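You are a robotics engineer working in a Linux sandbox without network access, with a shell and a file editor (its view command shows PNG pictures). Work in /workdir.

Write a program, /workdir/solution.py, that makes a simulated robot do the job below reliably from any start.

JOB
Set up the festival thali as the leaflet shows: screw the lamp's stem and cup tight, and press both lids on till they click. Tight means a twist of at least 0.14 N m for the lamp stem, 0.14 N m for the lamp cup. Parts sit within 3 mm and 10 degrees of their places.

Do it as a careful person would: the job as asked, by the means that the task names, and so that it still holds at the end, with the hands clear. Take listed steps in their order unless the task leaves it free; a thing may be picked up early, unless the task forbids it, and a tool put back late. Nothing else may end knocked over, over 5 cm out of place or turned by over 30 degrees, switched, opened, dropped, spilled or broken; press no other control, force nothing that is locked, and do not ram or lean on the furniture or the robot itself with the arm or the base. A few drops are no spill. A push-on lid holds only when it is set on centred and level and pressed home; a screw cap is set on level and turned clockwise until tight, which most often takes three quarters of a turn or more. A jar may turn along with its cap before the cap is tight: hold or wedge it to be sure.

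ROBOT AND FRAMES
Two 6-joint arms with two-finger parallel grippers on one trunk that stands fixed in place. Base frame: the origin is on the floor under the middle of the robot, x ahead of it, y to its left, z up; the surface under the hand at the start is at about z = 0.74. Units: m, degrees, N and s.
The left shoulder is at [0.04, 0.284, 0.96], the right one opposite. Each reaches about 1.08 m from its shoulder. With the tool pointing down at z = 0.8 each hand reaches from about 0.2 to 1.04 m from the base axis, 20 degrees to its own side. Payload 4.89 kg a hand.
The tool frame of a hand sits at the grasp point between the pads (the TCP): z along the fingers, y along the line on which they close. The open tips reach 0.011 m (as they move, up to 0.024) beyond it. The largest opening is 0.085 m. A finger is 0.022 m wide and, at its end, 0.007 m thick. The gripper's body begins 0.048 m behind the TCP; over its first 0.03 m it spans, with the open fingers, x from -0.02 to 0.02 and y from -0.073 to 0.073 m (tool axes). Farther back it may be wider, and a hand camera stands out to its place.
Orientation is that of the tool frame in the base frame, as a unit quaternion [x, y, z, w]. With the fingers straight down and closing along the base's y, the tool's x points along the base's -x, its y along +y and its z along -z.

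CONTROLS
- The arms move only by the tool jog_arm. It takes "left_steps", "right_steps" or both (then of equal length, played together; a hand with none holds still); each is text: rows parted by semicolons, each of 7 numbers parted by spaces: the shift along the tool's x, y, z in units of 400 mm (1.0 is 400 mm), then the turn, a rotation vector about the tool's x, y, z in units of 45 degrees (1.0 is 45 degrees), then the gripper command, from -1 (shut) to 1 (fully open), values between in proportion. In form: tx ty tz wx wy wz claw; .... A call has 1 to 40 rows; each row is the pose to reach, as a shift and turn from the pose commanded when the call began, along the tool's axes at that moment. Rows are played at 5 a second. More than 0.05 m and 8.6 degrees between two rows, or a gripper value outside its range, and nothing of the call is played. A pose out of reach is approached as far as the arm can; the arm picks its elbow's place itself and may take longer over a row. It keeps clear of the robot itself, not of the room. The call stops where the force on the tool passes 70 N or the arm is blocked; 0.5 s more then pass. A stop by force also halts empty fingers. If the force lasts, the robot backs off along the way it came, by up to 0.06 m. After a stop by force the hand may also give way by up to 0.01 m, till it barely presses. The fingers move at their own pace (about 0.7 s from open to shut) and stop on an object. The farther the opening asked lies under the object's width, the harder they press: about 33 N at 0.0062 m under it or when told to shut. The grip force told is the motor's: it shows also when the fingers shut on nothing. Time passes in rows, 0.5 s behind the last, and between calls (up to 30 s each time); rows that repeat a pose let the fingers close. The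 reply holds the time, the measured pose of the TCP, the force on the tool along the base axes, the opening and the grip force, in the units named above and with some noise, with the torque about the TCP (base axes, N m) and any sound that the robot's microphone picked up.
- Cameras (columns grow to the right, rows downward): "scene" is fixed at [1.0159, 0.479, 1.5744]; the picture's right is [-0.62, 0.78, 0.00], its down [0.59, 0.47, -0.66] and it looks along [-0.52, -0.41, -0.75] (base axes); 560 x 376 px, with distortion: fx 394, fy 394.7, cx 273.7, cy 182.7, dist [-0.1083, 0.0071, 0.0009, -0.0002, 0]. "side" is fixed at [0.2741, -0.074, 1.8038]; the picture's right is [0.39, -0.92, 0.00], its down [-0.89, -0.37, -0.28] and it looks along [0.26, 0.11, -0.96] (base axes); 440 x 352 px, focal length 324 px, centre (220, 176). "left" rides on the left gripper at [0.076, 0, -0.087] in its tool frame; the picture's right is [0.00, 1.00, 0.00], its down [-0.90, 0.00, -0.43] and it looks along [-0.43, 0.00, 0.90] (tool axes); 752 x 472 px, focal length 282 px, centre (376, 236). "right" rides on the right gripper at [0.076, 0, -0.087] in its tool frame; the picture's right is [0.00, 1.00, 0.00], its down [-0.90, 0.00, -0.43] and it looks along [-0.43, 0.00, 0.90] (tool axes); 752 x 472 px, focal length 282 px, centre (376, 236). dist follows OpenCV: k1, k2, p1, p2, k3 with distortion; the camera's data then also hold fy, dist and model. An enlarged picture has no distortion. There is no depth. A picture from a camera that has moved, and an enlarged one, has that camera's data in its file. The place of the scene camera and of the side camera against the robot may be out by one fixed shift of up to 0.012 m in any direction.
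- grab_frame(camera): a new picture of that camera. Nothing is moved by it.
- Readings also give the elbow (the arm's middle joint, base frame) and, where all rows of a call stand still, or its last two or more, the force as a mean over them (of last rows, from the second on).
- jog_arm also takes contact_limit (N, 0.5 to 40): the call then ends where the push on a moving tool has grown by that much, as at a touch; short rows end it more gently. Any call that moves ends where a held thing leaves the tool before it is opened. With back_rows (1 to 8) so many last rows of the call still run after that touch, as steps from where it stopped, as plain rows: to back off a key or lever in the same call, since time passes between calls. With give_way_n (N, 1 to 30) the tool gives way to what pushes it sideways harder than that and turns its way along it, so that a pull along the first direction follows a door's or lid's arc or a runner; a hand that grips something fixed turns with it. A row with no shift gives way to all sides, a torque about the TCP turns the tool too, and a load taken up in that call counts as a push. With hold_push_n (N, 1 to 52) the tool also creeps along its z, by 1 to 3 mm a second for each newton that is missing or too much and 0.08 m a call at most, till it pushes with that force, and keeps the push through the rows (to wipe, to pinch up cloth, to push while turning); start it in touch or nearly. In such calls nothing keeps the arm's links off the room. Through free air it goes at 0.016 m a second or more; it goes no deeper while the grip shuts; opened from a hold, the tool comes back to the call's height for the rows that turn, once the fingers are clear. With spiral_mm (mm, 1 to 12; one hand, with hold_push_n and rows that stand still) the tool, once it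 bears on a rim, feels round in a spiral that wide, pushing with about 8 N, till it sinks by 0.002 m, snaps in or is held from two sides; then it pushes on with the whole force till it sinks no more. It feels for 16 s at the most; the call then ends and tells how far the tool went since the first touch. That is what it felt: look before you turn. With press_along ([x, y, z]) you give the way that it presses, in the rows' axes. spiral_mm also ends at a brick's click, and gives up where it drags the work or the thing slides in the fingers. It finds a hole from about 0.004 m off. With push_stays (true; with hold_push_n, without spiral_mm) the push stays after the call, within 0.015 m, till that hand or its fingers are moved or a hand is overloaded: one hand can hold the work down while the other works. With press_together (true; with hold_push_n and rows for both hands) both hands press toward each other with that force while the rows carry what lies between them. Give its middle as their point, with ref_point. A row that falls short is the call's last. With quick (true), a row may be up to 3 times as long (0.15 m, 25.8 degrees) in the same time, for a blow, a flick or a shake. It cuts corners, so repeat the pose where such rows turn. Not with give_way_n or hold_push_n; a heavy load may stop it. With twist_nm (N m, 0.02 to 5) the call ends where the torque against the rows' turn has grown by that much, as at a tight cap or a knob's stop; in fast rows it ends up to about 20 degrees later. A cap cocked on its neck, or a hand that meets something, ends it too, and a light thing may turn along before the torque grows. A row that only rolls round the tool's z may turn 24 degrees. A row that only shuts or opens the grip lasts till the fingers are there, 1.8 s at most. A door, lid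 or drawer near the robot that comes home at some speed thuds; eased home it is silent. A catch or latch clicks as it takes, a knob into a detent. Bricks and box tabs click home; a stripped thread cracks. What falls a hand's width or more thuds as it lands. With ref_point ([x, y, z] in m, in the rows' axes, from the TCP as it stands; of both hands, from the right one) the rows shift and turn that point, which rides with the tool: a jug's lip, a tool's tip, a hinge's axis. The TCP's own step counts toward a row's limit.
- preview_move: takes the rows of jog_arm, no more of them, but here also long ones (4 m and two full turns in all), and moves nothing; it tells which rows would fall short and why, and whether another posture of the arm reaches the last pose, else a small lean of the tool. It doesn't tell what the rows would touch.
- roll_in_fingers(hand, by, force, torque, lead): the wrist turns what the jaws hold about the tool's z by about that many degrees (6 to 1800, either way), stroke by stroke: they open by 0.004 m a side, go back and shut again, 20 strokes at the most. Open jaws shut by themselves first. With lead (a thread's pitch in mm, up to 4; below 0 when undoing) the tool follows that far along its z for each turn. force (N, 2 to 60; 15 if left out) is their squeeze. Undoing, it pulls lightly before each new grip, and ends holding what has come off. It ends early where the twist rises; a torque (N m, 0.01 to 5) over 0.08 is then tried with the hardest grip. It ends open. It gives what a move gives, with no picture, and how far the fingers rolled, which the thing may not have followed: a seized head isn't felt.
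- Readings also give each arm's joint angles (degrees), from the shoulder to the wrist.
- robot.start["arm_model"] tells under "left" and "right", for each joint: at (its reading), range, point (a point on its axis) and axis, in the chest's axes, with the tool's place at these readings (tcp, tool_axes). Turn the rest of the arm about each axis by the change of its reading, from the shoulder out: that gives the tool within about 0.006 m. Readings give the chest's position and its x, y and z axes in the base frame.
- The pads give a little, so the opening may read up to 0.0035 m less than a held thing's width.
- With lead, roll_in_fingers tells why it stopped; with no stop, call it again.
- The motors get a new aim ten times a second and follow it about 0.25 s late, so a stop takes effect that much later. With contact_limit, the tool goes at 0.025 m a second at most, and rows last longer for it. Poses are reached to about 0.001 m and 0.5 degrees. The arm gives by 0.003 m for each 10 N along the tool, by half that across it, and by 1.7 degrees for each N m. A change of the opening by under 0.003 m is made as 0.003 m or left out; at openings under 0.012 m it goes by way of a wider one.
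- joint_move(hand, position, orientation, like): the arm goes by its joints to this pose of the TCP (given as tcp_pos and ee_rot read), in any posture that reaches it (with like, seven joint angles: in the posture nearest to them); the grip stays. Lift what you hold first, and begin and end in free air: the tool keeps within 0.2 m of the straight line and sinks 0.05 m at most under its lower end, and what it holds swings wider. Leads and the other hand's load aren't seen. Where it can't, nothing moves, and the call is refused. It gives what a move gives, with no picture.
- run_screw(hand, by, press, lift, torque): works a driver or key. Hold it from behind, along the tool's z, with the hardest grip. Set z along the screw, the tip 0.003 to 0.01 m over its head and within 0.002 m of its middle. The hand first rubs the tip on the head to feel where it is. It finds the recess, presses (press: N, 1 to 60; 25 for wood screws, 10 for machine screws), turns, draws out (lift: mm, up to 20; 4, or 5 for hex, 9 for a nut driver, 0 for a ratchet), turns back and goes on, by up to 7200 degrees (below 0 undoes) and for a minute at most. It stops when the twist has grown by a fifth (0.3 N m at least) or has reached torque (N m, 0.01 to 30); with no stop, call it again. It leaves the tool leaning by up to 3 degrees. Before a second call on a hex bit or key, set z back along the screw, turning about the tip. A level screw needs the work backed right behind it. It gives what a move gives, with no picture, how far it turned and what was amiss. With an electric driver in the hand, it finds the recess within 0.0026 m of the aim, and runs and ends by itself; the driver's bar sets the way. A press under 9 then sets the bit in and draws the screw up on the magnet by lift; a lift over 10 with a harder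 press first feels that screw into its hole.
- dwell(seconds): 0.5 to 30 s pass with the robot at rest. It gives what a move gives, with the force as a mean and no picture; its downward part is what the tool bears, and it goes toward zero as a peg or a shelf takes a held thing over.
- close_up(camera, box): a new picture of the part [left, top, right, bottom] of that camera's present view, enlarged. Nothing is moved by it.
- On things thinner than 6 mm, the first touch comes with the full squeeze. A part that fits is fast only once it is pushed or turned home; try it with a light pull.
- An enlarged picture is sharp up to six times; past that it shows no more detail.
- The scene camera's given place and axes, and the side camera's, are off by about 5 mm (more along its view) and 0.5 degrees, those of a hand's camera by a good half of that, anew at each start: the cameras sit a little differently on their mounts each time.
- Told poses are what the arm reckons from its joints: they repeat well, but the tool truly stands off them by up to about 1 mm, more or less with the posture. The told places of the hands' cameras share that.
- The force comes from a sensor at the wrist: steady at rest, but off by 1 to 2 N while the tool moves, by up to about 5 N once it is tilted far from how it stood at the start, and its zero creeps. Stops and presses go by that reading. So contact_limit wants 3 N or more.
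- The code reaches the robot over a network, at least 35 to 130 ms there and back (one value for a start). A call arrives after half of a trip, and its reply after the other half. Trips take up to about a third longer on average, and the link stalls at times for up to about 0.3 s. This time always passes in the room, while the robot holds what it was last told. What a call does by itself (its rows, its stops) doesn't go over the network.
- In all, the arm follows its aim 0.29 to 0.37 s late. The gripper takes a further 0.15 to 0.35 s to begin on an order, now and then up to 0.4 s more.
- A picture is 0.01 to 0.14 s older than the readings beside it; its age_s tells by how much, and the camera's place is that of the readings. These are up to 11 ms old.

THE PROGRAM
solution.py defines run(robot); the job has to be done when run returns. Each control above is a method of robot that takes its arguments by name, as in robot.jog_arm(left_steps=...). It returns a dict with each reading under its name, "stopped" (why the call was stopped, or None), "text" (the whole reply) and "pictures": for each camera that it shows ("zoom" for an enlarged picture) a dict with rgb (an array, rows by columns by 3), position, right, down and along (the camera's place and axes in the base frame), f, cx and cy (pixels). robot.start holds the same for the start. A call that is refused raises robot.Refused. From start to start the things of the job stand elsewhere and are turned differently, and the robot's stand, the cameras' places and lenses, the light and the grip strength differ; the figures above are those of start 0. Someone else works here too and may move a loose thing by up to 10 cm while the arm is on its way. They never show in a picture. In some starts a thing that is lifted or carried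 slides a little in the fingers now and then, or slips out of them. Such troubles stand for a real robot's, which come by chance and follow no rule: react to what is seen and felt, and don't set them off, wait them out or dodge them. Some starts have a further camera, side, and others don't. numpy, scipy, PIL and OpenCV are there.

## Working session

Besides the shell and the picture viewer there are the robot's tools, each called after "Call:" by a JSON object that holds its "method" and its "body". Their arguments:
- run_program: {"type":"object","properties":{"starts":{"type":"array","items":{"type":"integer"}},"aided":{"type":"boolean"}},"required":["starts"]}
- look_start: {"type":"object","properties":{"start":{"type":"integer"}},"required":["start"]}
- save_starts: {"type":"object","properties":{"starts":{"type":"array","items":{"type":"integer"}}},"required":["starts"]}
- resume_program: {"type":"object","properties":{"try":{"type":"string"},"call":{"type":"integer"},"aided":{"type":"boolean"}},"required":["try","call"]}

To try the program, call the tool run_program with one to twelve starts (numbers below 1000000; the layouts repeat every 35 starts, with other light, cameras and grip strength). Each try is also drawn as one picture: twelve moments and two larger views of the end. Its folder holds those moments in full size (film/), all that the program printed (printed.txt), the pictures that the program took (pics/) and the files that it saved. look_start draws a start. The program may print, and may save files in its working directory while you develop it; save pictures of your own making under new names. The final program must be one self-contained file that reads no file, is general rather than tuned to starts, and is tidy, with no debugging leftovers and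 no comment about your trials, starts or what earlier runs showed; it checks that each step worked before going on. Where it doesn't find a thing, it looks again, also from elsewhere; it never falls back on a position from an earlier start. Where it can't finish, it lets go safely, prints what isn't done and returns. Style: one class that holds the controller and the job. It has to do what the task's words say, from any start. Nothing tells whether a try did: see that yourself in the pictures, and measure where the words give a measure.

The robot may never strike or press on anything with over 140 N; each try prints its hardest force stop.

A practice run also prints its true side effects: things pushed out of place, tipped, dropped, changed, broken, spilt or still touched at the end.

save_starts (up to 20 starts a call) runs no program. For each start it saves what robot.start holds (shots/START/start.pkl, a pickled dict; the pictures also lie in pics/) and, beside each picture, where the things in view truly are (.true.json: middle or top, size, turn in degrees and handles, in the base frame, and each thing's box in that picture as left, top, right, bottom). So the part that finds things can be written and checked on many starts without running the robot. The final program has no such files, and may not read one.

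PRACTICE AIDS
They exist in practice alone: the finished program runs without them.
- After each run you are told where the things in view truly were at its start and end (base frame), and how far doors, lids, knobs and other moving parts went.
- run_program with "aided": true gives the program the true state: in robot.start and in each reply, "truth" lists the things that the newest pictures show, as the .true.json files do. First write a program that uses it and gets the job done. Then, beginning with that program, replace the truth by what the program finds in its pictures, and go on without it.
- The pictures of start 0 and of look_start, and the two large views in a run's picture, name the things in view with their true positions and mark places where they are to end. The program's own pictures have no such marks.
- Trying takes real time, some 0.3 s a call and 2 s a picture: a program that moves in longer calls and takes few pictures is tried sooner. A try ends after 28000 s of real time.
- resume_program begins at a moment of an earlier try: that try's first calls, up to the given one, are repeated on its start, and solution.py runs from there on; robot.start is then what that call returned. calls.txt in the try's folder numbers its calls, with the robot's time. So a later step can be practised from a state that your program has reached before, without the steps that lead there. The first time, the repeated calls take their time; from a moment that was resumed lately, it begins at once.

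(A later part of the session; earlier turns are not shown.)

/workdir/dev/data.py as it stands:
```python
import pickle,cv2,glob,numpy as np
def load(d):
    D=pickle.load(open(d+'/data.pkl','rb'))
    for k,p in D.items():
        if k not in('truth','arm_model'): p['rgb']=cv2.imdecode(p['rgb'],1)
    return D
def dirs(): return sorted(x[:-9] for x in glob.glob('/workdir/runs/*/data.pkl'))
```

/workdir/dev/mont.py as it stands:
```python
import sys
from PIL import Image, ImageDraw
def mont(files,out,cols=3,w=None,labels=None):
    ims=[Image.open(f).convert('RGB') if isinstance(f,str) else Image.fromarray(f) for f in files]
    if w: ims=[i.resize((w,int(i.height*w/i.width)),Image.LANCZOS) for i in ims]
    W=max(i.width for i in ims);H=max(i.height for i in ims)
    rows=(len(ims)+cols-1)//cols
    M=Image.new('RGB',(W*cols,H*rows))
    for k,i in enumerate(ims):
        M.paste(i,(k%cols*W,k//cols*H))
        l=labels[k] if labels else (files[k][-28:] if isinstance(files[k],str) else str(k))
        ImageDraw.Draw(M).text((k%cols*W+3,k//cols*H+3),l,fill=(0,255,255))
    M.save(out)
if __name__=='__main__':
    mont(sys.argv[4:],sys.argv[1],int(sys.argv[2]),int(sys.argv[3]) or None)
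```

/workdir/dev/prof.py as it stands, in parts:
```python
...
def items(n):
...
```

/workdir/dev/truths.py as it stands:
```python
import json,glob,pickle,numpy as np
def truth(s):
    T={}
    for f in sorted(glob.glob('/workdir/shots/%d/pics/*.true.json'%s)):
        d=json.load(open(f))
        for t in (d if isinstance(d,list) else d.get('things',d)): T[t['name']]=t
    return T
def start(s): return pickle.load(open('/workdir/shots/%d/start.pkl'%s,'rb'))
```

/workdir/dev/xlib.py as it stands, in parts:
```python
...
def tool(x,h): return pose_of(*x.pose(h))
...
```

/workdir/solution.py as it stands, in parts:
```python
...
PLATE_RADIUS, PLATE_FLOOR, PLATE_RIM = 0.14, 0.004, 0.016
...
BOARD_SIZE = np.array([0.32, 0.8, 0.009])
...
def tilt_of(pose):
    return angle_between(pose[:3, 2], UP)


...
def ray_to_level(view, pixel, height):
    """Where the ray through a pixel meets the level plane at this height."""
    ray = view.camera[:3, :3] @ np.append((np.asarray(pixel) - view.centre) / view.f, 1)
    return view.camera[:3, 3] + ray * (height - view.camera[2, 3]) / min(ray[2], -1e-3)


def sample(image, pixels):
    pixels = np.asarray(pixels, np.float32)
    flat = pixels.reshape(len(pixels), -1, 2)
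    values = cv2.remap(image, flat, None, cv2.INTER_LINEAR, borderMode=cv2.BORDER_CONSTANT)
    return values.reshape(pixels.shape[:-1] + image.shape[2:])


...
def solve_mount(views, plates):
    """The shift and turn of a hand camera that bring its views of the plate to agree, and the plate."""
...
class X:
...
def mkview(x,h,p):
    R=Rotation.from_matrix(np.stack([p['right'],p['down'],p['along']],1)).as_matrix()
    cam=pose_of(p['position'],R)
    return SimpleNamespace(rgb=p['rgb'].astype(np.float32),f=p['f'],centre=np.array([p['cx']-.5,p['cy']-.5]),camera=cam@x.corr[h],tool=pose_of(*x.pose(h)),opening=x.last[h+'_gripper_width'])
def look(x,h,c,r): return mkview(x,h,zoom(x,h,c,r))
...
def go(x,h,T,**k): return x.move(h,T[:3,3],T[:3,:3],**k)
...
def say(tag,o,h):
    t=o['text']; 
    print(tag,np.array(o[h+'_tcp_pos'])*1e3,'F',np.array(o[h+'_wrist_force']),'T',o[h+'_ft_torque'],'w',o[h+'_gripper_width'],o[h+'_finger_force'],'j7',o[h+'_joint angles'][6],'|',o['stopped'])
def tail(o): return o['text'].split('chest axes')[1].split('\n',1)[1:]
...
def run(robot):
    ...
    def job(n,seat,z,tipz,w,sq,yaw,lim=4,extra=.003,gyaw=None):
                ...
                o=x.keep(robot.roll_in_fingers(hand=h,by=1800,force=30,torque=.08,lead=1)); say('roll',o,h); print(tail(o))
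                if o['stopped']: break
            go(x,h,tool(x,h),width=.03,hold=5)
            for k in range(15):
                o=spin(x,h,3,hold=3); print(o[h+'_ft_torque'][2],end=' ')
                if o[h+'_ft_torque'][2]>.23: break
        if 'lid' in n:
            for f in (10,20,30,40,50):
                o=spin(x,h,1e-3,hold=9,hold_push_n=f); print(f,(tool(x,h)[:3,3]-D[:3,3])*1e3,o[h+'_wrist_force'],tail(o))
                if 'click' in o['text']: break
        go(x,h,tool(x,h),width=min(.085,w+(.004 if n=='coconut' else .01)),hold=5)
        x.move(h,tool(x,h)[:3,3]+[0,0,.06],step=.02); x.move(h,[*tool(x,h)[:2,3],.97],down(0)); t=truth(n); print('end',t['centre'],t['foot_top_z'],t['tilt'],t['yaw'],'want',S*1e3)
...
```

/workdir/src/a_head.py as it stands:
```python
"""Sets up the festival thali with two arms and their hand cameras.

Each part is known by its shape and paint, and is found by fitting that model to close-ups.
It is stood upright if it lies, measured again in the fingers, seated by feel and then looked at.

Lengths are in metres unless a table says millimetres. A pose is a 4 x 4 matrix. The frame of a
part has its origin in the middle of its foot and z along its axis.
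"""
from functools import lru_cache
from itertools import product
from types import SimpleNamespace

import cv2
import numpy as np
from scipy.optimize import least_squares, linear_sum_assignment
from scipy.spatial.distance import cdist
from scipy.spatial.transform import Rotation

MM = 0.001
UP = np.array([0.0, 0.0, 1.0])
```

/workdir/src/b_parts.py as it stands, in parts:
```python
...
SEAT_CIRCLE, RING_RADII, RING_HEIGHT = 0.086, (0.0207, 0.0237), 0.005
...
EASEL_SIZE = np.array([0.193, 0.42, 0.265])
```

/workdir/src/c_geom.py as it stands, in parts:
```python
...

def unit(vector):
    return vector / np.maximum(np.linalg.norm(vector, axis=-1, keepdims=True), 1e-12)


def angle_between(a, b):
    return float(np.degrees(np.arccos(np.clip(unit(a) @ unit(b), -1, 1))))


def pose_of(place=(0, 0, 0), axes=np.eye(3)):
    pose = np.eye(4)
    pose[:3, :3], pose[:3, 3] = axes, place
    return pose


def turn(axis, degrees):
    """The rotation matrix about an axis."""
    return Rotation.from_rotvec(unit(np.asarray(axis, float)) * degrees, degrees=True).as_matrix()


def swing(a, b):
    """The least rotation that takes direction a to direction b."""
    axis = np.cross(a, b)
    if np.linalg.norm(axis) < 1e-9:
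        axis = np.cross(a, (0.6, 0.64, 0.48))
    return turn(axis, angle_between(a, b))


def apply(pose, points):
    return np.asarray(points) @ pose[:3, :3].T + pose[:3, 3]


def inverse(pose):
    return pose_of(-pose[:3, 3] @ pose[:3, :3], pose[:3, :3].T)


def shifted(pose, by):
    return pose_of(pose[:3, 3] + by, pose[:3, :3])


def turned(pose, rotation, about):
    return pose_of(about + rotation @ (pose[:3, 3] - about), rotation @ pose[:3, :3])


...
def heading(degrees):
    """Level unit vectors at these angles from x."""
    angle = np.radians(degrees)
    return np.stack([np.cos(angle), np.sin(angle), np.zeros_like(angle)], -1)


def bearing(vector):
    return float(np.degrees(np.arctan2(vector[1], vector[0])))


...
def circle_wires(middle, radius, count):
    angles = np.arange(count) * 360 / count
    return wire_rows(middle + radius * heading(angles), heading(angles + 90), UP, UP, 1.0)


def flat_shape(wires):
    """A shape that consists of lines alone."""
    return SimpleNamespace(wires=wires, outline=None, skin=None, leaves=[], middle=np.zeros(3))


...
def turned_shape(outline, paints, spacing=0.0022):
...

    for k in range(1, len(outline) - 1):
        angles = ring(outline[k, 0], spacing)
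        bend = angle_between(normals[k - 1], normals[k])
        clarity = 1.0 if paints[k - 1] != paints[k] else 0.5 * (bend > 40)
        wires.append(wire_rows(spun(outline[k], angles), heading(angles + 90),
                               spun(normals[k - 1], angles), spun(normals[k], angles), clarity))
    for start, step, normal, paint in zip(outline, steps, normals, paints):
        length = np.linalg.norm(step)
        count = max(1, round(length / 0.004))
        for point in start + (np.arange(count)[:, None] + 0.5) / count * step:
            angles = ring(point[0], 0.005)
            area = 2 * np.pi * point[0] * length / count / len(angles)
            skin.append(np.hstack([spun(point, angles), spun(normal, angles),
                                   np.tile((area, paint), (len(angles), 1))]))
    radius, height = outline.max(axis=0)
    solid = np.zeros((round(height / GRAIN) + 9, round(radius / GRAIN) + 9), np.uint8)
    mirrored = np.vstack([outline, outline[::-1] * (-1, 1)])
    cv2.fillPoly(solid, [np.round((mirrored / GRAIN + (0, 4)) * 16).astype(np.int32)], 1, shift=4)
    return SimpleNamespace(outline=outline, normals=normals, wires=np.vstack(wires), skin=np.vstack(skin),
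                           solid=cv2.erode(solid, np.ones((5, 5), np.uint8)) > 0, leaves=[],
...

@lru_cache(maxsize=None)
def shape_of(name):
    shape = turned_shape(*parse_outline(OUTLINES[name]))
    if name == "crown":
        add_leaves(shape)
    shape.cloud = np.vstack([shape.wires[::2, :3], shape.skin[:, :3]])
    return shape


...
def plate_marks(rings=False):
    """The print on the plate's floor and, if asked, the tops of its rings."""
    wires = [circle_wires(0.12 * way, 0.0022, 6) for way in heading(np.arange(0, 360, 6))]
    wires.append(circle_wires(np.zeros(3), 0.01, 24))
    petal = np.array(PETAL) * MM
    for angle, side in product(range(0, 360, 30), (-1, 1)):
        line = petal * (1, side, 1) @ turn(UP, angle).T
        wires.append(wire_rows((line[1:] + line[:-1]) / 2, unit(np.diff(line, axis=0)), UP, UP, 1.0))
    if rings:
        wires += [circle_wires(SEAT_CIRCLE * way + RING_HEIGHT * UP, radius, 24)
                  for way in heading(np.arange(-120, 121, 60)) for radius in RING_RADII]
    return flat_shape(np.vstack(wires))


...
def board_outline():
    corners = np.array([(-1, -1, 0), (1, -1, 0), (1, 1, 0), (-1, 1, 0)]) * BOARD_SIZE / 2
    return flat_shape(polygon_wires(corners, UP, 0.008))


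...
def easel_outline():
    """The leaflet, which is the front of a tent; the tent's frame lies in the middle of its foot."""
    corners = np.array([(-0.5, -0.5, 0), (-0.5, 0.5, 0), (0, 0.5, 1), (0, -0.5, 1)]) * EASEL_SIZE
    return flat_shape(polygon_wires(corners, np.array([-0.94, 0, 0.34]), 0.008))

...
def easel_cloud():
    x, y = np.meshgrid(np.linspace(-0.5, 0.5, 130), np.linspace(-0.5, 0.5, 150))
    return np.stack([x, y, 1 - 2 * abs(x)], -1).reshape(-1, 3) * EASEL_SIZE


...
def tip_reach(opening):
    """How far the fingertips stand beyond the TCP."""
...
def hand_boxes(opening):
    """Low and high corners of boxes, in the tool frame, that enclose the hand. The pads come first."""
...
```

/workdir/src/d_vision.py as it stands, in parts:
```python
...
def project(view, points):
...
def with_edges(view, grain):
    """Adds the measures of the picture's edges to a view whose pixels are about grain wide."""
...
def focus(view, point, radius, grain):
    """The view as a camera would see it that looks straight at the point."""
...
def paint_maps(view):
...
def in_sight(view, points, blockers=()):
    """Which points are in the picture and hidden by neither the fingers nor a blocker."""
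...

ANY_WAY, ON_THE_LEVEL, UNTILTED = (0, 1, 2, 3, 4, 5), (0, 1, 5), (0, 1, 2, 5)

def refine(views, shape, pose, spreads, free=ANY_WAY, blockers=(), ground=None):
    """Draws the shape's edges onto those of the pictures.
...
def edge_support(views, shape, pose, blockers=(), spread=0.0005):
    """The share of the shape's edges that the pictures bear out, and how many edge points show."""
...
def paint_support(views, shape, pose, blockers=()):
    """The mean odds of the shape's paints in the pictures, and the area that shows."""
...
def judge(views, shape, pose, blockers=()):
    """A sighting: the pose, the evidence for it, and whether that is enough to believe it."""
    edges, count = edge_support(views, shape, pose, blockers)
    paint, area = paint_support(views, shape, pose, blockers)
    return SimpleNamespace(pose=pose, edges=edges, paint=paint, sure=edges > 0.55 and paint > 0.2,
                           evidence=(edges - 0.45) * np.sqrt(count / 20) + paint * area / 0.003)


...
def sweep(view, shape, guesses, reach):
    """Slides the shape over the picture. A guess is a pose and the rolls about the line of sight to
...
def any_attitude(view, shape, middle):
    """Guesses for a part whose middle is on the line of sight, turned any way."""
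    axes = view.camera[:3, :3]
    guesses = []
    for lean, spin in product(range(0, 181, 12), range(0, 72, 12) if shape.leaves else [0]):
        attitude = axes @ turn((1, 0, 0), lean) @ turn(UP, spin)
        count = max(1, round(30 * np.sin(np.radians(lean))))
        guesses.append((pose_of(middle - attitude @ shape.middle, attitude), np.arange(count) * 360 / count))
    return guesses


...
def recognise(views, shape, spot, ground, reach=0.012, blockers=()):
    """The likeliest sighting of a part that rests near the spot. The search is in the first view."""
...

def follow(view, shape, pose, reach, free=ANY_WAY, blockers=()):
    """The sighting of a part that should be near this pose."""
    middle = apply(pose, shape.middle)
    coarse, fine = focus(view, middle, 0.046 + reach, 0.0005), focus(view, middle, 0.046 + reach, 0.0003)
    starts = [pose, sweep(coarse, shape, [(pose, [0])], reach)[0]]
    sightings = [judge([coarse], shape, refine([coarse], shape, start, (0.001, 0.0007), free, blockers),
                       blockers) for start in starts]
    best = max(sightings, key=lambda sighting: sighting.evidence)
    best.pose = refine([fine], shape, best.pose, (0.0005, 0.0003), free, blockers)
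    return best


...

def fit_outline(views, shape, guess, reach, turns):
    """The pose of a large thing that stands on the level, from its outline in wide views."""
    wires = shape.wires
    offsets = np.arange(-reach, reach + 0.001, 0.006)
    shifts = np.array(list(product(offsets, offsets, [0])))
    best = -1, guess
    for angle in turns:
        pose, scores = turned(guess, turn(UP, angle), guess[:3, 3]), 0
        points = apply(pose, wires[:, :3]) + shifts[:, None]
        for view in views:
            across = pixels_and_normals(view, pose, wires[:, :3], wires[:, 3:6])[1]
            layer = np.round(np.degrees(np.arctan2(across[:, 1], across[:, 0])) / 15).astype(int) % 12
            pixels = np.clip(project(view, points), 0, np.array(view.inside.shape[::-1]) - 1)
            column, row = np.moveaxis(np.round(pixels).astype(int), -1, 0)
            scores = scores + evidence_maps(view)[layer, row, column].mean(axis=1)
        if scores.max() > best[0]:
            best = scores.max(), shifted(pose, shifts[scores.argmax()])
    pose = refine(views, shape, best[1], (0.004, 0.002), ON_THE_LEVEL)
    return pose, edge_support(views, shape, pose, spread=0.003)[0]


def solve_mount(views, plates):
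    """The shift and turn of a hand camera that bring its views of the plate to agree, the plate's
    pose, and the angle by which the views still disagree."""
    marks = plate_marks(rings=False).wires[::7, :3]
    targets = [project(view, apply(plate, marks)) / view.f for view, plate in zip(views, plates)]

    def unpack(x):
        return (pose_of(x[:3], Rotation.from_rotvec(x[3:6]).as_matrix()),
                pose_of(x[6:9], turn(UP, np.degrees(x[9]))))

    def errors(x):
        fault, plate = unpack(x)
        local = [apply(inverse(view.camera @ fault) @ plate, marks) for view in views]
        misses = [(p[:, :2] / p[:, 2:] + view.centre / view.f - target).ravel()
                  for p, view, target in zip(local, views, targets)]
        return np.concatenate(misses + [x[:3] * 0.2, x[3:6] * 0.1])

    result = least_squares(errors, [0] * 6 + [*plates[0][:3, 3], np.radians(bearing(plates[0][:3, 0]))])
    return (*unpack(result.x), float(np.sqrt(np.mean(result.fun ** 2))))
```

```bash
cd /workdir
python3 - <<'E'
import re
p='/workdir/src/a_head.py'
s=open(p).read()
s=s.replace("least_squares, linear_sum_assignment","least_squares")
s=s.replace("UP = np.array([0.0, 0.0, 1.0])\n","UP = np.array([0.0, 0.0, 1.0])\nDOWN = np.diag([-1.0, 1.0, -1.0])\n")
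s+='''
# ------------------------------------------------------------------------------------- the job

# The parts in the leaflet's order, in degrees and mm:
#   place    bearing of the part's place on the plate
#   on       the part that carries it
#   foot     height of its foot over the plate's floor when it is home
#   short    how far short of home it is set down or let go
#   tips     height of the fingertips over its foot while it is held
#   squeeze  how far under its width the jaws are driven
#   fixing   screwed tight, pressed home, set down by feel, or eased in where the fingers cannot follow
COLUMNS = ("place", "on", "foot", "short", "tips", "squeeze", "fixing")
JOB = {name: SimpleNamespace(**dict(zip(COLUMNS, row))) for name, *row in [
    ("stem", 180, None, 0, 4.4, 23, 15, "screw"),
    ("cup", 180, "stem", 52.2, 4.4, 9, 15, "screw"),
    ("bowl", -60, None, 0, 0, 12, 15, "set"),
    ("rice pot", -120, None, 0, 0, 10, 15, "set"),
    ("powder pot", 120, None, 0, 0, 10, 15, "set"),
    ("laddoo", -60, "bowl", 4.3, 3.7, 15, 1.7, "ease"),
    ("rice lid", -120, "rice pot", 26, 2, 14.5, 15, "press"),
    ("powder lid", 120, "powder pot", 26, 2, 14.5, 15, "press"),
    ("bell", 60, None, 0, 0, 52, 15, "set"),
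    ("urn", 0, None, 0, 0, 18, 15, "set"),
    ("tea light", 180, "cup", 65.3, 0, 7.5, 3, "set"),
    ("crown", 0, "urn", 49.5, 0, 15, 4, "set"),
    ("coconut", 0, "crown", 61, 3, 23, 8, "ease"),
]}
LEAF_BEARING = -90
TIGHT, THREAD_PITCH = 0.21, 0.001
SOFT_FOOD_LIMIT = 6.0
'''
open(p,'w').write(s)

p='/workdir/src/d_vision.py'
s=open(p).read()
s=s.replace("ANY_WAY, ON_THE_LEVEL, UNTILTED = (0, 1, 2, 3, 4, 5), (0, 1, 5), (0, 1, 2, 5)","ANY_WAY, ON_THE_LEVEL, UNTILTED, UNTURNED = (0, 1, 2, 3, 4, 5), (0, 1, 5), (0, 1, 2, 5), (0, 1, 2)")
s=s.replace("sure=edges > 0.55 and paint > 0.2,","sure=edges + 0.12 * paint > 0.62 and paint > 0.1,")
s=s.replace('''    guesses = []
    for lean, spin in product(range(0, 181, 12), range(0, 72, 12) if shape.leaves else [0]):
        attitude = axes @ turn((1, 0, 0), lean) @ turn(UP, spin)
        count = max(1, round(30 * np.sin(np.radians(lean))))''','''    guesses, half_turn = [], 22 if shape.height > 0.055 else 15
    for lean, spin in product(np.linspace(0, 180, half_turn + 1), range(0, 72, 12) if shape.leaves else [0]):
        attitude = axes @ turn((1, 0, 0), lean) @ turn(UP, spin)
        count = max(1, round(2 * half_turn * np.sin(np.radians(lean))))''')
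a=s.index("def follow("); b=s.index("def fit_outline(")
s=s[:a]+'''def follow(views, shape, guesses, reach, blockers=()):
    """The likeliest sighting of a part that should be near the first guess, or else near another."""
    middle = apply(guesses[0], shape.middle)
    coarse = [focus(view, middle, 0.046 + reach, 0.0005) for view in views]
    swept = sweep(coarse[0], shape, [(pose, [0]) for pose in guesses], reach)
    sightings = []
    for pose, free in [(guesses[0], UNTURNED), (guesses[0], ANY_WAY)] + [(pose, ANY_WAY) for pose in swept[:3]]:
        sighting = judge(coarse, shape, refine(coarse, shape, pose, (0.0015, 0.001, 0.0007), free, blockers),
                         blockers)
        sighting.evidence += 0.04 * (free == UNTURNED)
        sighting.free = free
        sightings.append(sighting)
    best = max(sightings, key=lambda sighting: sighting.evidence)
    fine = [focus(view, apply(best.pose, shape.middle), 0.046, 0.0003) for view in views]
    best.pose = refine(fine, shape, best.pose, (0.0005, 0.0003), best.free, blockers)
    return best


def fit_plate(views, guess, turns, reach, free=UNTILTED, blockers=()):
    """The pose of the plate and the support for it. The search is in the first view."""
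    marks = plate_marks(rings=True)
    coarse = [focus(view, guess[:3, 3], 0.135 + reach, 0.0009) for view in views]
    guesses = [(shifted(turned(guess, turn(UP, angle), guess[:3, 3]), depth * coarse[0].camera[:3, 2]), [0])
               for angle in turns for depth in (-0.005, 0, 0.005)]
    fits = [refine(coarse, marks, pose, (0.0015, 0.001), free, blockers)
            for pose in [guess] + sweep(coarse[0], marks, guesses, reach)[:min(6, len(turns))]]
    pose = max(fits, key=lambda fit: edge_support(coarse, marks, fit, blockers, 0.0007)[0])
    fine, marks = [focus(view, pose[:3, 3], 0.15, 0.0004) for view in views], plate_marks(rings=False)
    pose = refine(fine, marks, pose, (0.0007, 0.0004), free, blockers)
    return pose, edge_support(fine, marks, pose, blockers, 0.0004)[0]


def stud_toward_gap(view, plate):
    """Of the plate's six turns that look alike, the one that has the stud where no ring is."""
    near, ring = focus(view, plate[:3, 3], 0.135, 0.0006), ring_marks(180)
    turns = [plate @ pose_of(axes=turn(UP, angle)) for angle in range(0, 360, 60)]
    return min(turns, key=lambda pose: edge_support([near], ring, pose, spread=0.001)[0])


def red_patch(view):
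    """The middle of the largest red patch in the picture, if there is one."""
    red, green, blue = np.moveaxis(cv2.GaussianBlur(view.rgb, (0, 0), 1.0) + 6, -1, 0)
    mask = np.uint8((red > 1.6 * green) & (blue > 0.8 * green))
    mask = cv2.morphologyEx(mask, cv2.MORPH_OPEN, np.ones((5, 5), np.uint8))
    outlines = cv2.findContours(mask, cv2.RETR_EXTERNAL, cv2.CHAIN_APPROX_NONE)[0]
    hulls = [cv2.convexHull(outline)[:, 0] for outline in outlines if cv2.contourArea(outline) > 2000]
    return max(hulls, key=cv2.contourArea) if hulls else None


def stand_outs(view, covers):
    """Pixels at which something small stands out from board and table. Covers are clouds of points
    whose outlines are left out."""
    odds = paint_maps(view)
    colourful = (odds[:-2].max(axis=0) - odds[-2:].max(axis=0)) / 2
    grey = cv2.GaussianBlur(np.log(view.rgb.mean(axis=2) + 6), (0, 0), 1.5)
    bright = cv2.morphologyEx(grey, cv2.MORPH_TOPHAT, np.ones((45, 45), np.uint8))
    foreign = np.float32(np.clip(np.maximum(colourful, (bright - 0.15) / 0.25), 0, 1))
    for cloud in covers:
        cv2.fillConvexPoly(foreign, cv2.convexHull(np.int32(np.clip(project(view, cloud), -9999, 9999))), 0)
    blobs = cv2.GaussianBlur(foreign, (0, 0), 6) - cv2.GaussianBlur(foreign, (0, 0), 16)
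    rows, columns = np.nonzero((blobs == cv2.dilate(blobs, np.ones((15, 15), np.uint8))) & (blobs > 0.12))
    return np.column_stack([columns, rows])[np.argsort(-blobs[rows, columns])]


def paint_share(view, shape, spot):
    """How much of the picture round a spot has the shape's paints."""
    near = focus(view, spot, 0.022, 0.001)
    return float(np.mean(paint_maps(near)[np.unique(shape.skin[:, 7]).astype(int)].max(axis=0) > 0.6))


'''+s[b:]
s=s.replace('''    """The middle of the largest red patch in the picture, if there is one."""''','''    """The outline of the largest red patch in the picture, if there is one."""''')
s=s.replace('''    marks = plate_marks(rings=False).wires[::7, :3]
    targets = [project(view, apply(plate, marks)) / view.f for view, plate in zip(views, plates)]
''','''    marks = plate_marks(rings=False).wires[::5, :3]
    shown = [marks[in_sight(view, apply(plate, marks))] for view, plate in zip(views, plates)]
    targets = [project(view, apply(plate, points)) / view.f for view, plate, points in zip(views, plates, shown)]
''').replace("local = [apply(inverse(view.camera @ fault) @ plate, marks) for view in views]","local = [apply(inverse(view.camera @ fault) @ plate, points) for view, points in zip(views, shown)]")
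open(p,'w').write(s)

p='/workdir/src/c_geom.py'
s=open(p).read()
s=s.replace('''@lru_cache(maxsize=None)
def plate_marks(''','''def ring_marks(place):
    """The top of a ring at this bearing on the plate."""
    middle = SEAT_CIRCLE * heading(place) + RING_HEIGHT * UP
    return flat_shape(np.vstack([circle_wires(middle, radius, 24) for radius in RING_RADII]))


@lru_cache(maxsize=None)
def plate_marks(''')
s=s.replace('''        wires += [circle_wires(SEAT_CIRCLE * way + RING_HEIGHT * UP, radius, 24)
                  for way in heading(np.arange(-120, 121, 60)) for radius in RING_RADII]
''','''        wires += [ring_marks(place).wires for place in range(-120, 121, 60)]
''')
s=s.replace('''    x, y = np.meshgrid(np.linspace(-0.5, 0.5, 130), np.linspace(-0.5, 0.5, 150))
    return np.stack([x, y, 1 - 2 * abs(x)], -1).reshape(-1, 3) * EASEL_SIZE
''','''    """The tent, made a little larger than it is."""
    x, y = np.meshgrid(np.linspace(-0.5, 0.5, 101), np.linspace(-0.5, 0.5, 111))
    return np.stack([x, y, 1 - 2 * abs(x)], -1).reshape(-1, 3) * (EASEL_SIZE + 0.012)
''')
s=s.replace('''def unit(vector):''','''def length(vector):
    return float(np.linalg.norm(vector))


def unit(vector):''')
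s=s.replace('''        length = np.linalg.norm(step)
        count = max(1, round(length / 0.004))''','''        count = max(1, round(length(step) / 0.004))''').replace("point[0] * length / count","point[0] * length(step) / count")
s=s.replace('''def bearing(vector):''','''def nearest_zero(degrees, period):
    """The angle, less as many periods as bring it nearest to zero."""
    return (degrees + period / 2) % period - period / 2


def bearing(vector):''')
open(p,'w').write(s)
E
cat > src/e_plan.py <<'E'


@lru_cache(maxsize=None)
def hand_cloud(millimetres):
    """Points all over the hand at this opening."""
    cloud = []
    for low, high in hand_boxes(millimetres * MM):
        spacing = 0.006 if high[2] > -0.04 else 0.016
        grid = np.array(list(product(*(np.linspace(a, b, int((b - a) / spacing) + 2) for a, b in zip(low, high)))))
        cloud.append(grid[(np.isclose(grid, low) | np.isclose(grid, high)).any(axis=1)])
    return np.vstack(cloud)


def hand_points(*openings):
    return np.vstack([hand_cloud(round(opening / MM)) for opening in openings])


def grip_at(shape, tips, axes):
    """The grip whose fingertips close on this point, in the part's frame. It is firm if the pads bear
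    well inside their edges and the rest of the fingers stays clear."""
    x, y, z = ((np.vstack([shape.wires[:, :3], shape.skin[:, :3]]) - tips) @ axes).T
    passed = (abs(x) < 0.011) & (z < 0)
    pads, core = passed & (z > -0.0375), (abs(x) < 0.008) & (z < -0.0025) & (z > -0.03)
    if not core.any():
        return SimpleNamespace(firm=False)
    width, middle = np.ptp(y[pads]), (y[pads].min() + y[pads].max()) / 2
    reach = tip_reach(width)
    firm = np.ptp(y[passed]) - np.ptp(y[core]) < 0.0007 and z[abs(x) < 0.022].min() > -0.043 - reach
    return SimpleNamespace(tool=pose_of(tips + axes @ (0, middle, -reach), axes), width=width, firm=firm)


@lru_cache(maxsize=None)
def grips_of(name):
    """The ways to hold a part, each with the tilt at which the part can then be set down and with
    a cost. The direct ones are along the part's axis and serve to mount it."""
    shape, grips = shape_of(name), []
    facings = [turn(UP, angle) for angle in ((90, 270) if shape.leaves else (0,))]
    for facing, higher in product(facings, (0, 1.5)):
        grip = grip_at(shape, (JOB[name].tips + higher) * MM * UP, facing @ DOWN)
        grip.direct, grip.rest, grip.cost = True, np.eye(3), 0.3 * higher
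        grips.append(grip)
    heights = np.arange(0.003, shape.height, 0.003)
    for facing, lean, height, depth, aside in product(facings, range(-90, 91, 10), heights, (3, 6, 9), (-4, 0, 4)):
        axes = facing @ turn((0, 1, 0), lean) @ DOWN
        grip = grip_at(shape, height * UP + axes @ (aside * MM, 0, depth * MM), axes)
        if not grip.firm:
            continue
        for tilt, penalty in ((0, 0), (10, 0.7), (20, 2), (side_tilt(shape), 6)):
            rest = turn(axes[:, 1], -np.sign(lean) * tilt)
            floor = (shape.cloud @ rest[2]).min()
            hand = apply(grip.tool, hand_points(grip.width, grip.width + 0.012))
            left = angle_between(rest @ axes[:, 2], -UP)
            if left <= MOST_LEAN and (hand @ rest[2]).min() > floor + 0.003:
                cost = 3 + penalty + (left / 50) ** 2 + 0.1 * (9 - depth) + 0.06 * abs(aside)
                cost += 25 * abs(height - shape.middle[2]) + 0.5 * (grip.width < 0.012)
                grip.direct, grip.rest, grip.cost = False, rest, cost
                grips.append(grip)
                break
    return grips


def side_tilt(shape):
    """The tilt at which the part rests on its side."""
    return min(range(60, 121, 2), key=lambda tilt: -((shape.cloud - shape.middle) @ turn((0, 1, 0), tilt)[2]).min())


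def spins(shape):
    """The turns about its axis that leave the part as it is."""
    return np.array([pose_of(axes=turn(UP, angle)) for angle in range(0, 360, 72 if shape.leaves else 15)])


def view_pose(mount, point, yaw, elevation, distance, above=5):
    """The tool pose whose camera sees the point from this side, so many degrees above its middle."""
    sight = turn(UP, yaw) @ turn((0, 1, 0), elevation) @ (1, 0, 0)
    pitch = angle_between(mount[:3, 2], UP) + elevation - above - 90
    axes = turn(UP, yaw) @ turn((0, 1, 0), pitch) @ DOWN
    return pose_of(point - distance * sight - axes @ mount[:3, 3], axes)


# ------------------------------------------------------------------------------------ the arms

SIDES = {"left": 1, "right": -1}
FULL_OPENING, MOST_LEAN, MOST_TWIST, LINK_RADIUS = 0.085, 62, 168, 0.062
BALL = unit(np.array([way for way in product((-1, 0, 1), repeat=3) if any(way)], float))


def tool_of(readings, hand):
    return pose_of(readings[f"{hand}_tcp_pos"], Rotation.from_quat(readings[f"{hand}_ee_rot"]).as_matrix())


def camera_of(picture):
    axes = np.column_stack([picture["right"], picture["down"], picture["along"]])
    return pose_of(picture["position"], Rotation.from_matrix(axes).as_matrix())


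def arm_of(start, hand):
    """The measures of an arm and the state that goes with it."""
    model, wide = start["arm_model"][hand], start["pictures"][hand]
    chest = pose_of(start["chest position"], np.transpose(start["chest axes"]))
    base, _, _, elbow, wrist, bend, roll, tcp = apply(chest, [*model["point"], model["tcp"]])
    across = chest[:3, :3] @ model["axis"][1]
    return SimpleNamespace(
        base=base, upper=length(np.cross(elbow - base, across)), fore=length(wrist - elbow),
        aside=(bend - base) @ across, link=length(roll - bend), hand=length(tcp - roll),
        mount=inverse(tool_of(start, hand)) @ camera_of(wide), fault=np.eye(4), board_colour=None,
        f=wide["f"], size=np.array(wide["rgb"].shape[1::-1]), opening=FULL_OPENING)


def posture(arm, tool):
    """How the arm stands for a tool pose: whether it reaches it with ease, the twist of its last joint,
    and points all over its forearm and wrist."""
    roll = tool[:3, 3] - arm.hand * tool[:3, 2]
    out = max(length((roll - arm.base)[:2]), 0.2)
    across = heading(bearing(roll - arm.base) - np.degrees(np.arcsin(arm.aside / out)) + 90)
    link = np.cross(tool[:3, 2], across)
    twist = np.degrees(np.arctan2(link @ tool[:3, 1], -link @ tool[:3, 0]))
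    bend = roll - arm.link * unit(link)
    wrist = bend - arm.aside * across
    span = length(wrist - arm.base)
    cosine = np.clip((arm.upper ** 2 + span ** 2 - arm.fore ** 2) / (2 * arm.upper * span), -1, 1)
    way = unit(wrist - arm.base)
    elbow = arm.base + arm.upper * (cosine * way + np.sqrt(1 - cosine ** 2) * np.cross(way, across))
    middles = np.vstack([np.linspace(elbow, wrist, 8)[2:], np.linspace(wrist, bend, 3)[1:], roll])
    easy = out > 0.2 and 0.17 < span < arm.upper + arm.fore - 0.012 and length(link) > 0.4
    return SimpleNamespace(easy=easy and abs(twist) < MOST_TWIST + 3, twist=twist,
                           links=(middles[:, None] + LINK_RADIUS * BALL).reshape(-1, 3))


def way_between(arm, start, goal, pace, via=None):
    """Poses up to the goal, at most a pace apart. The wrist takes the way round that its range allows."""
    lean = Rotation.from_matrix(swing(start[:3, 2], goal[:3, 2]))
    roll = bearing((lean.as_matrix() @ start[:3, :3]).T @ goal[:3, 0])
    twist = posture(arm, goal).twist - posture(arm, start).twist
    roll = twist + nearest_zero(roll - twist, 360)
    corners = np.array([start[:3, 3], *([] if via is None else [via]), goal[:3, 3]])
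    along = np.cumsum([0, *np.linalg.norm(np.diff(corners, axis=0), axis=1) + 1e-9])
    count = int(max(along[-1] / pace, (np.degrees(lean.magnitude()) + abs(roll)) / 7.5)) + 1
    shares = np.arange(1, count + 1)[:, None] / count
    places = np.hstack([np.interp(shares * along[-1], along, column) for column in corners.T])
    axes = (Rotation.from_rotvec(shares * lean.as_rotvec()).as_matrix() @ start[:3, :3]
            @ Rotation.from_rotvec(shares * roll * UP, degrees=True).as_matrix())
    return [pose_of(*pair) for pair in zip(places, axes)]


def overlap(arm, relief, tool, points):
    """By how much the tool would have to rise for its points and the arm to clear the relief."""
    stand = posture(arm, tool)
    points = np.vstack([apply(tool, points), stand.links])
    return float(np.max(relief(points) - points[:, 2])) if stand.easy else np.inf


def at_least(pose, height):
    return shifted(pose, max(0, height - pose[2, 3]) * UP)
E
```

```text
(no output)
```

```bash
cd /workdir && python3 - <<'E'
p='/workdir/src/e_plan.py'
s=open(p).read()
a=s.index("@lru_cache(maxsize=None)\ndef grips_of"); b=s.index("def side_tilt")
s=s[:a]+'''def facings(shape):
    """Turns of the hand about the part's axis that differ; the crown is held along a leaf."""
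    return [turn(UP, angle) for angle in ((90, 270) if shape.leaves else (0,))]


@lru_cache(maxsize=None)
def mounting_grips(name):
    """The grips along the part's axis, with their costs."""
    shape, grips = shape_of(name), []
    for facing, higher in product(facings(shape), (0, 1.5)):
        grip = grip_at(shape, (JOB[name].tips + higher) * MM * UP, facing @ DOWN)
        grip.rest, grip.cost = None, 0.4 * higher
        grips.append(grip)
    return grips


@lru_cache(maxsize=None)
def shifting_grips(name):
    """All firm grips, with their costs and the attitude in which each can set the part down: upright
    if the hand can lean that far, else on its side."""
    shape, grips = shape_of(name), []
    tilts = ((0, 0), (10, 0.7), (20, 2), (side_tilt(shape), 6))
    for facing, lean in product(facings(shape), range(-160, 161, 10)):
        axes = facing @ turn((0, 1, 0), lean) @ DOWN
        for height, depth, aside in product(np.arange(0.003, shape.height, 0.003), (3, 6, 9), (-4, 0, 4)):
            grip = grip_at(shape, height * UP + axes @ (aside * MM, 0, depth * MM), axes)
            for tilt, penalty in tilts if grip.firm else ():
                grip.rest = turn(axes[:, 1], -np.sign(lean) * tilt)
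                hand = apply(grip.tool, hand_points(grip.width, grip.width + 0.012))
                clear = (hand @ grip.rest[2]).min() > (shape.cloud @ grip.rest[2]).min() + 0.003
                if clear and abs(abs(lean) - tilt) <= MOST_LEAN:
                    grip.cost = penalty + ((abs(lean) - tilt) / 50) ** 2 + 0.1 * (9 - depth) + 0.06 * abs(aside)
                    grip.cost += 25 * abs(height - shape.middle[2]) + 0.5 * (grip.width < 0.012)
                    grips.append(grip)
                    break
    return grips


'''+s[b:]
open(p,'w').write(s)
E
cat > src/f_class.py <<'E'


def rough_relief(ground, clouds, middle, margin):
    """A function that gives the height of ground and things under points, with a margin round the
    things. Beyond the work area round the middle it rises like a wall."""
    cell, corner, size = 0.002, middle[:2] - (0.9, 0.76), np.array([700, 760])

    def cells(points):
        return tuple(np.clip((points[:, :2] - corner) / cell, 0, size - 1).astype(int).T)

    def widened(heights, by):
        return cv2.dilate(heights, cv2.getStructuringElement(cv2.MORPH_ELLIPSE, (2 * round(by / cell) + 1,) * 2))

    grid = corner + (np.indices(size).reshape(2, -1).T + 0.5) * cell
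    things = np.pad(np.zeros(size - 2, np.float32), 1, constant_values=9)
    for cloud in clouds:
        np.maximum.at(things, cells(cloud), cloud[:, 2])
    level = np.float32(ground(grid)).reshape(size)
    heights = np.maximum(widened(level, margin / 2) + margin / 2, widened(things, margin) + margin)
    return lambda points: heights[cells(points)]


# ------------------------------------------------------------------------------ the controller

TABLE_HEIGHT = 0.74
OVERVIEWS = [(0.58, 0.05, 1.14), (0.48, 0.15, 1.16), (0.66, -0.05, 1.16)]
# Views of the plate from which a hand's camera is calibrated: yaw, elevation and distance.
CALIBRATION = [(-70, 58, 0.3), (0, 85, 0.3), (70, 58, 0.3), (70, 68, 0.18), (-70, 68, 0.18)]
# Shifts of a hand's lookout, ahead and outward, for when a part is not found.
LOOKOUTS = [(0, 0), (0.13, 0.1), (-0.1, -0.08), (0.1, -0.12), (-0.08, 0.14)]
FAST, CARRY, SLOW, CREEP = 0.04, 0.025, 0.004, 0.001
ATTEMPTS = 8


class Thali:
    """The controller and the job. One hand works at a time while the other waits at its lookout."""

    def __init__(self, robot):
        self.robot, self.readings = robot, robot.start
        self.troubles = (RuntimeError, robot.Refused)
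        self.arms = {hand: arm_of(robot.start, hand) for hand in SIDES}
        self.hand = "left"
        self.plate = self.board = self.easel = None
        self.loose = {}  # Poses of the parts that stand about.
        self.seated = {}  # Poses, in the plate's frame, of the parts that were seen to be home.
        self.fixed = set()  # Parts that were felt to be tight or heard to click.
        self.load = None  # What the working hand holds.
        self.sounds = ""
        self.doubt = 0.0  # How much chance goes into choices, so that a new attempt differs.
        self.random = np.random.default_rng(0)

    # ---------------------------------------------------------------------------------- the job

    def run(self):
        try:
            self.prepare()
            for _ in range(3):
                for name in JOB:
                    if name not in self.seated:
                        self.persist(self.install, name)
                self.persist(self.audit)
                if len(self.seated) == len(JOB):
                    break
        except self.troubles as trouble:
            print(f"Giving up: {trouble}")
        self.withdraw()
        undone = [name for name in JOB if name not in self.seated]
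        print(f"Not done: {', '.join(undone)}." if undone else "The thali is set up.")

    def persist(self, step, *arguments):
        """Does a step, and after a trouble lets go safely and tries anew."""
        for attempt in range(ATTEMPTS):
            self.doubt = 0.25 * attempt
            try:
                return step(*arguments)
            except self.troubles as trouble:
                print(f"{' '.join((step.__name__, *arguments))}: {trouble}")
                self.let_go_safely()
        raise RuntimeError(f"{ATTEMPTS} attempts failed")

    def prepare(self):
        """Calibrates both cameras and finds the plate, the board, the leaflet's easel and the parts."""
        for self.hand in SIDES:
            self.glide(at_least(self.tool(), 1.15))
        self.glide(pose_of((0.5, -0.45, 1.15), DOWN))
        views = []
        for self.hand in SIDES:
            self.persist(self.calibrate)
            self.travel(self.lookout())
            views.append(self.look())
        self.find_furniture(views)
        for hand in SIDES:
            self.persist(self.survey, hand)

    def install(self, name):
        """Brings a part home, wherever and however it lies."""
        if name in self.loose and self.is_home(name, self.loose[name]) and JOB[name].fixing in ("screw", "press"):
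            self.inspect(name)
            self.pick(name, mounting_grips(name))
        else:
            self.fixed.discard(name)
            self.locate(name)
            self.take_upright(name)
            self.seat()
        if JOB[name].fixing == "screw":
            self.screw()
        elif JOB[name].fixing == "press":
            self.press()
        self.let_go()
        self.confirm(name)

    def take_upright(self, name):
        """Takes a part along its axis. One that lies, or is hard to reach, is first stood elsewhere."""
        for _ in range(4):
            self.inspect(name)
            if self.pick(name, mounting_grips(name)):
                return
            if not self.pick(name, shifting_grips(name)):
                raise RuntimeError("no grip is clear")
            self.set_aside()
        raise RuntimeError("it does not stay upright")

    def confirm(self, name):
        """Looks whether a part is home. If it is not, it counts as loose again."""
        shape, home = shape_of(name), self.home(name)
        self.seated.pop(name, None)
        self.loose[name] = home
        views = self.two_views(apply(home, shape.middle), 0.095)
        self.sight_plate(views)
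        home, blockers = self.home(name), self.blockers(home[:3, 3], name)
        seen = follow(views, shape, [home], 0.006, blockers)
        if not seen.sure:
            seen = recognise(views, shape, apply(home, shape.middle), lambda points: points[:, 2] * 0 + home[2, 3],
                             0.02, blockers)
        del self.loose[name]
        if not seen.sure:
            raise RuntimeError("it is not seen at its place")
        if not self.is_home(name, seen.pose) or JOB[name].fixing in ("screw", "press") and name not in self.fixed:
            self.loose[name] = seen.pose
            raise RuntimeError("it is not home")
        self.seated[name] = inverse(self.plate) @ seen.pose

    def audit(self):
        """Looks over the whole plate, and closely at any part that does not show where it was left."""
        views = self.two_views(self.plate[:3, 3] + 0.03 * UP, 0.125, 0.27)
        self.sight_plate(views)
        for name in reversed(JOB):
            if name in self.seated:
                shape, pose = shape_of(name), self.plate @ self.seated[name]
                seen = follow(views, shape, [pose], 0.002, self.blockers(pose[:3, 3], name))
                if not (seen.sure and self.is_home(name, seen.pose)):
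                    self.confirm(name)

    def let_go_safely(self):
        """Sets down what the hand holds, frees the fingers and rises."""
        for way in (self.set_aside, self.put_down_here):
            try:
                if self.load:
                    way()
            except self.troubles as trouble:
                print(f"setting down: {trouble}")
        try:
            self.let_go()
        except self.troubles as trouble:
            print(f"letting go: {trouble}")

    def withdraw(self):
        try:
            self.travel(self.lookout())
        except self.troubles as trouble:
            print(f"withdrawing: {trouble}")

    # -------------------------------------------------------------------------- what is known

    def home(self, name, yaw=LEAF_BEARING):
        job = JOB[name]
        return self.plate @ pose_of(SEAT_CIRCLE * heading(job.place) + job.foot * MM * UP, turn(UP, yaw))

    def is_home(self, name, pose):
        miss = inverse(self.home(name)) @ pose
        askew = abs(nearest_zero(bearing(miss[:3, 0]), 72)) if shape_of(name).leaves else 0
        return length(miss[:2, 3]) < 0.0024 and abs(miss[2, 3]) < 0.0024 and max(tilt_of(miss), askew) < 7

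    def things(self, *without):
        """The names and poses of the known parts."""
        poses = {**self.loose, **{name: self.plate @ pose for name, pose in self.seated.items()}}
        return {name: pose for name, pose in poses.items() if name not in without}

    def blockers(self, point, *without, within=0.12):
        return [(shape_of(name), pose) for name, pose in self.things(*without).items()
                if length((pose[:3, 3] - point)[:2]) < within]

    def ground(self, points):
        """The height of table, board or plate under points."""
        on_board = (abs((points[:, :2] - self.board[:2, 3]) @ self.board[:2, :2]) < BOARD_SIZE[:2] / 2).all(axis=1)
        out = np.linalg.norm(points[:, :2] - self.plate[:2, 3], axis=1)
        dish = np.interp(out, (0.124, 0.136), (PLATE_FLOOR, PLATE_RIM))
        top = self.plate[2, 3] - PLATE_FLOOR
        return top + np.where(out < PLATE_RADIUS, dish, np.where(on_board, 0, -BOARD_SIZE[2]))

    def relief(self, margin, *without):
        clouds = [apply(pose, shape_of(name).cloud) for name, pose in self.things(*without).items()]
        if self.easel is not None:
            clouds.append(apply(self.easel, easel_cloud()))
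        return rough_relief(self.ground, clouds, self.board[:3, 3], margin)

    def lookout(self, ahead=0, outward=0):
        middle = self.board[:3, 3]
        return pose_of((middle[0] - 0.05 + ahead, middle[1] + SIDES[self.hand] * (0.38 + outward), 1.17), DOWN)

    def hand_for(self, point):
        return "left" if point[1] > self.board[1, 3] else "right"

    def use(self, hand):
        if hand != self.hand:
            self.travel(self.lookout())
            self.hand = hand

    def chance(self, count=None):
        return self.doubt * self.random.random(count)

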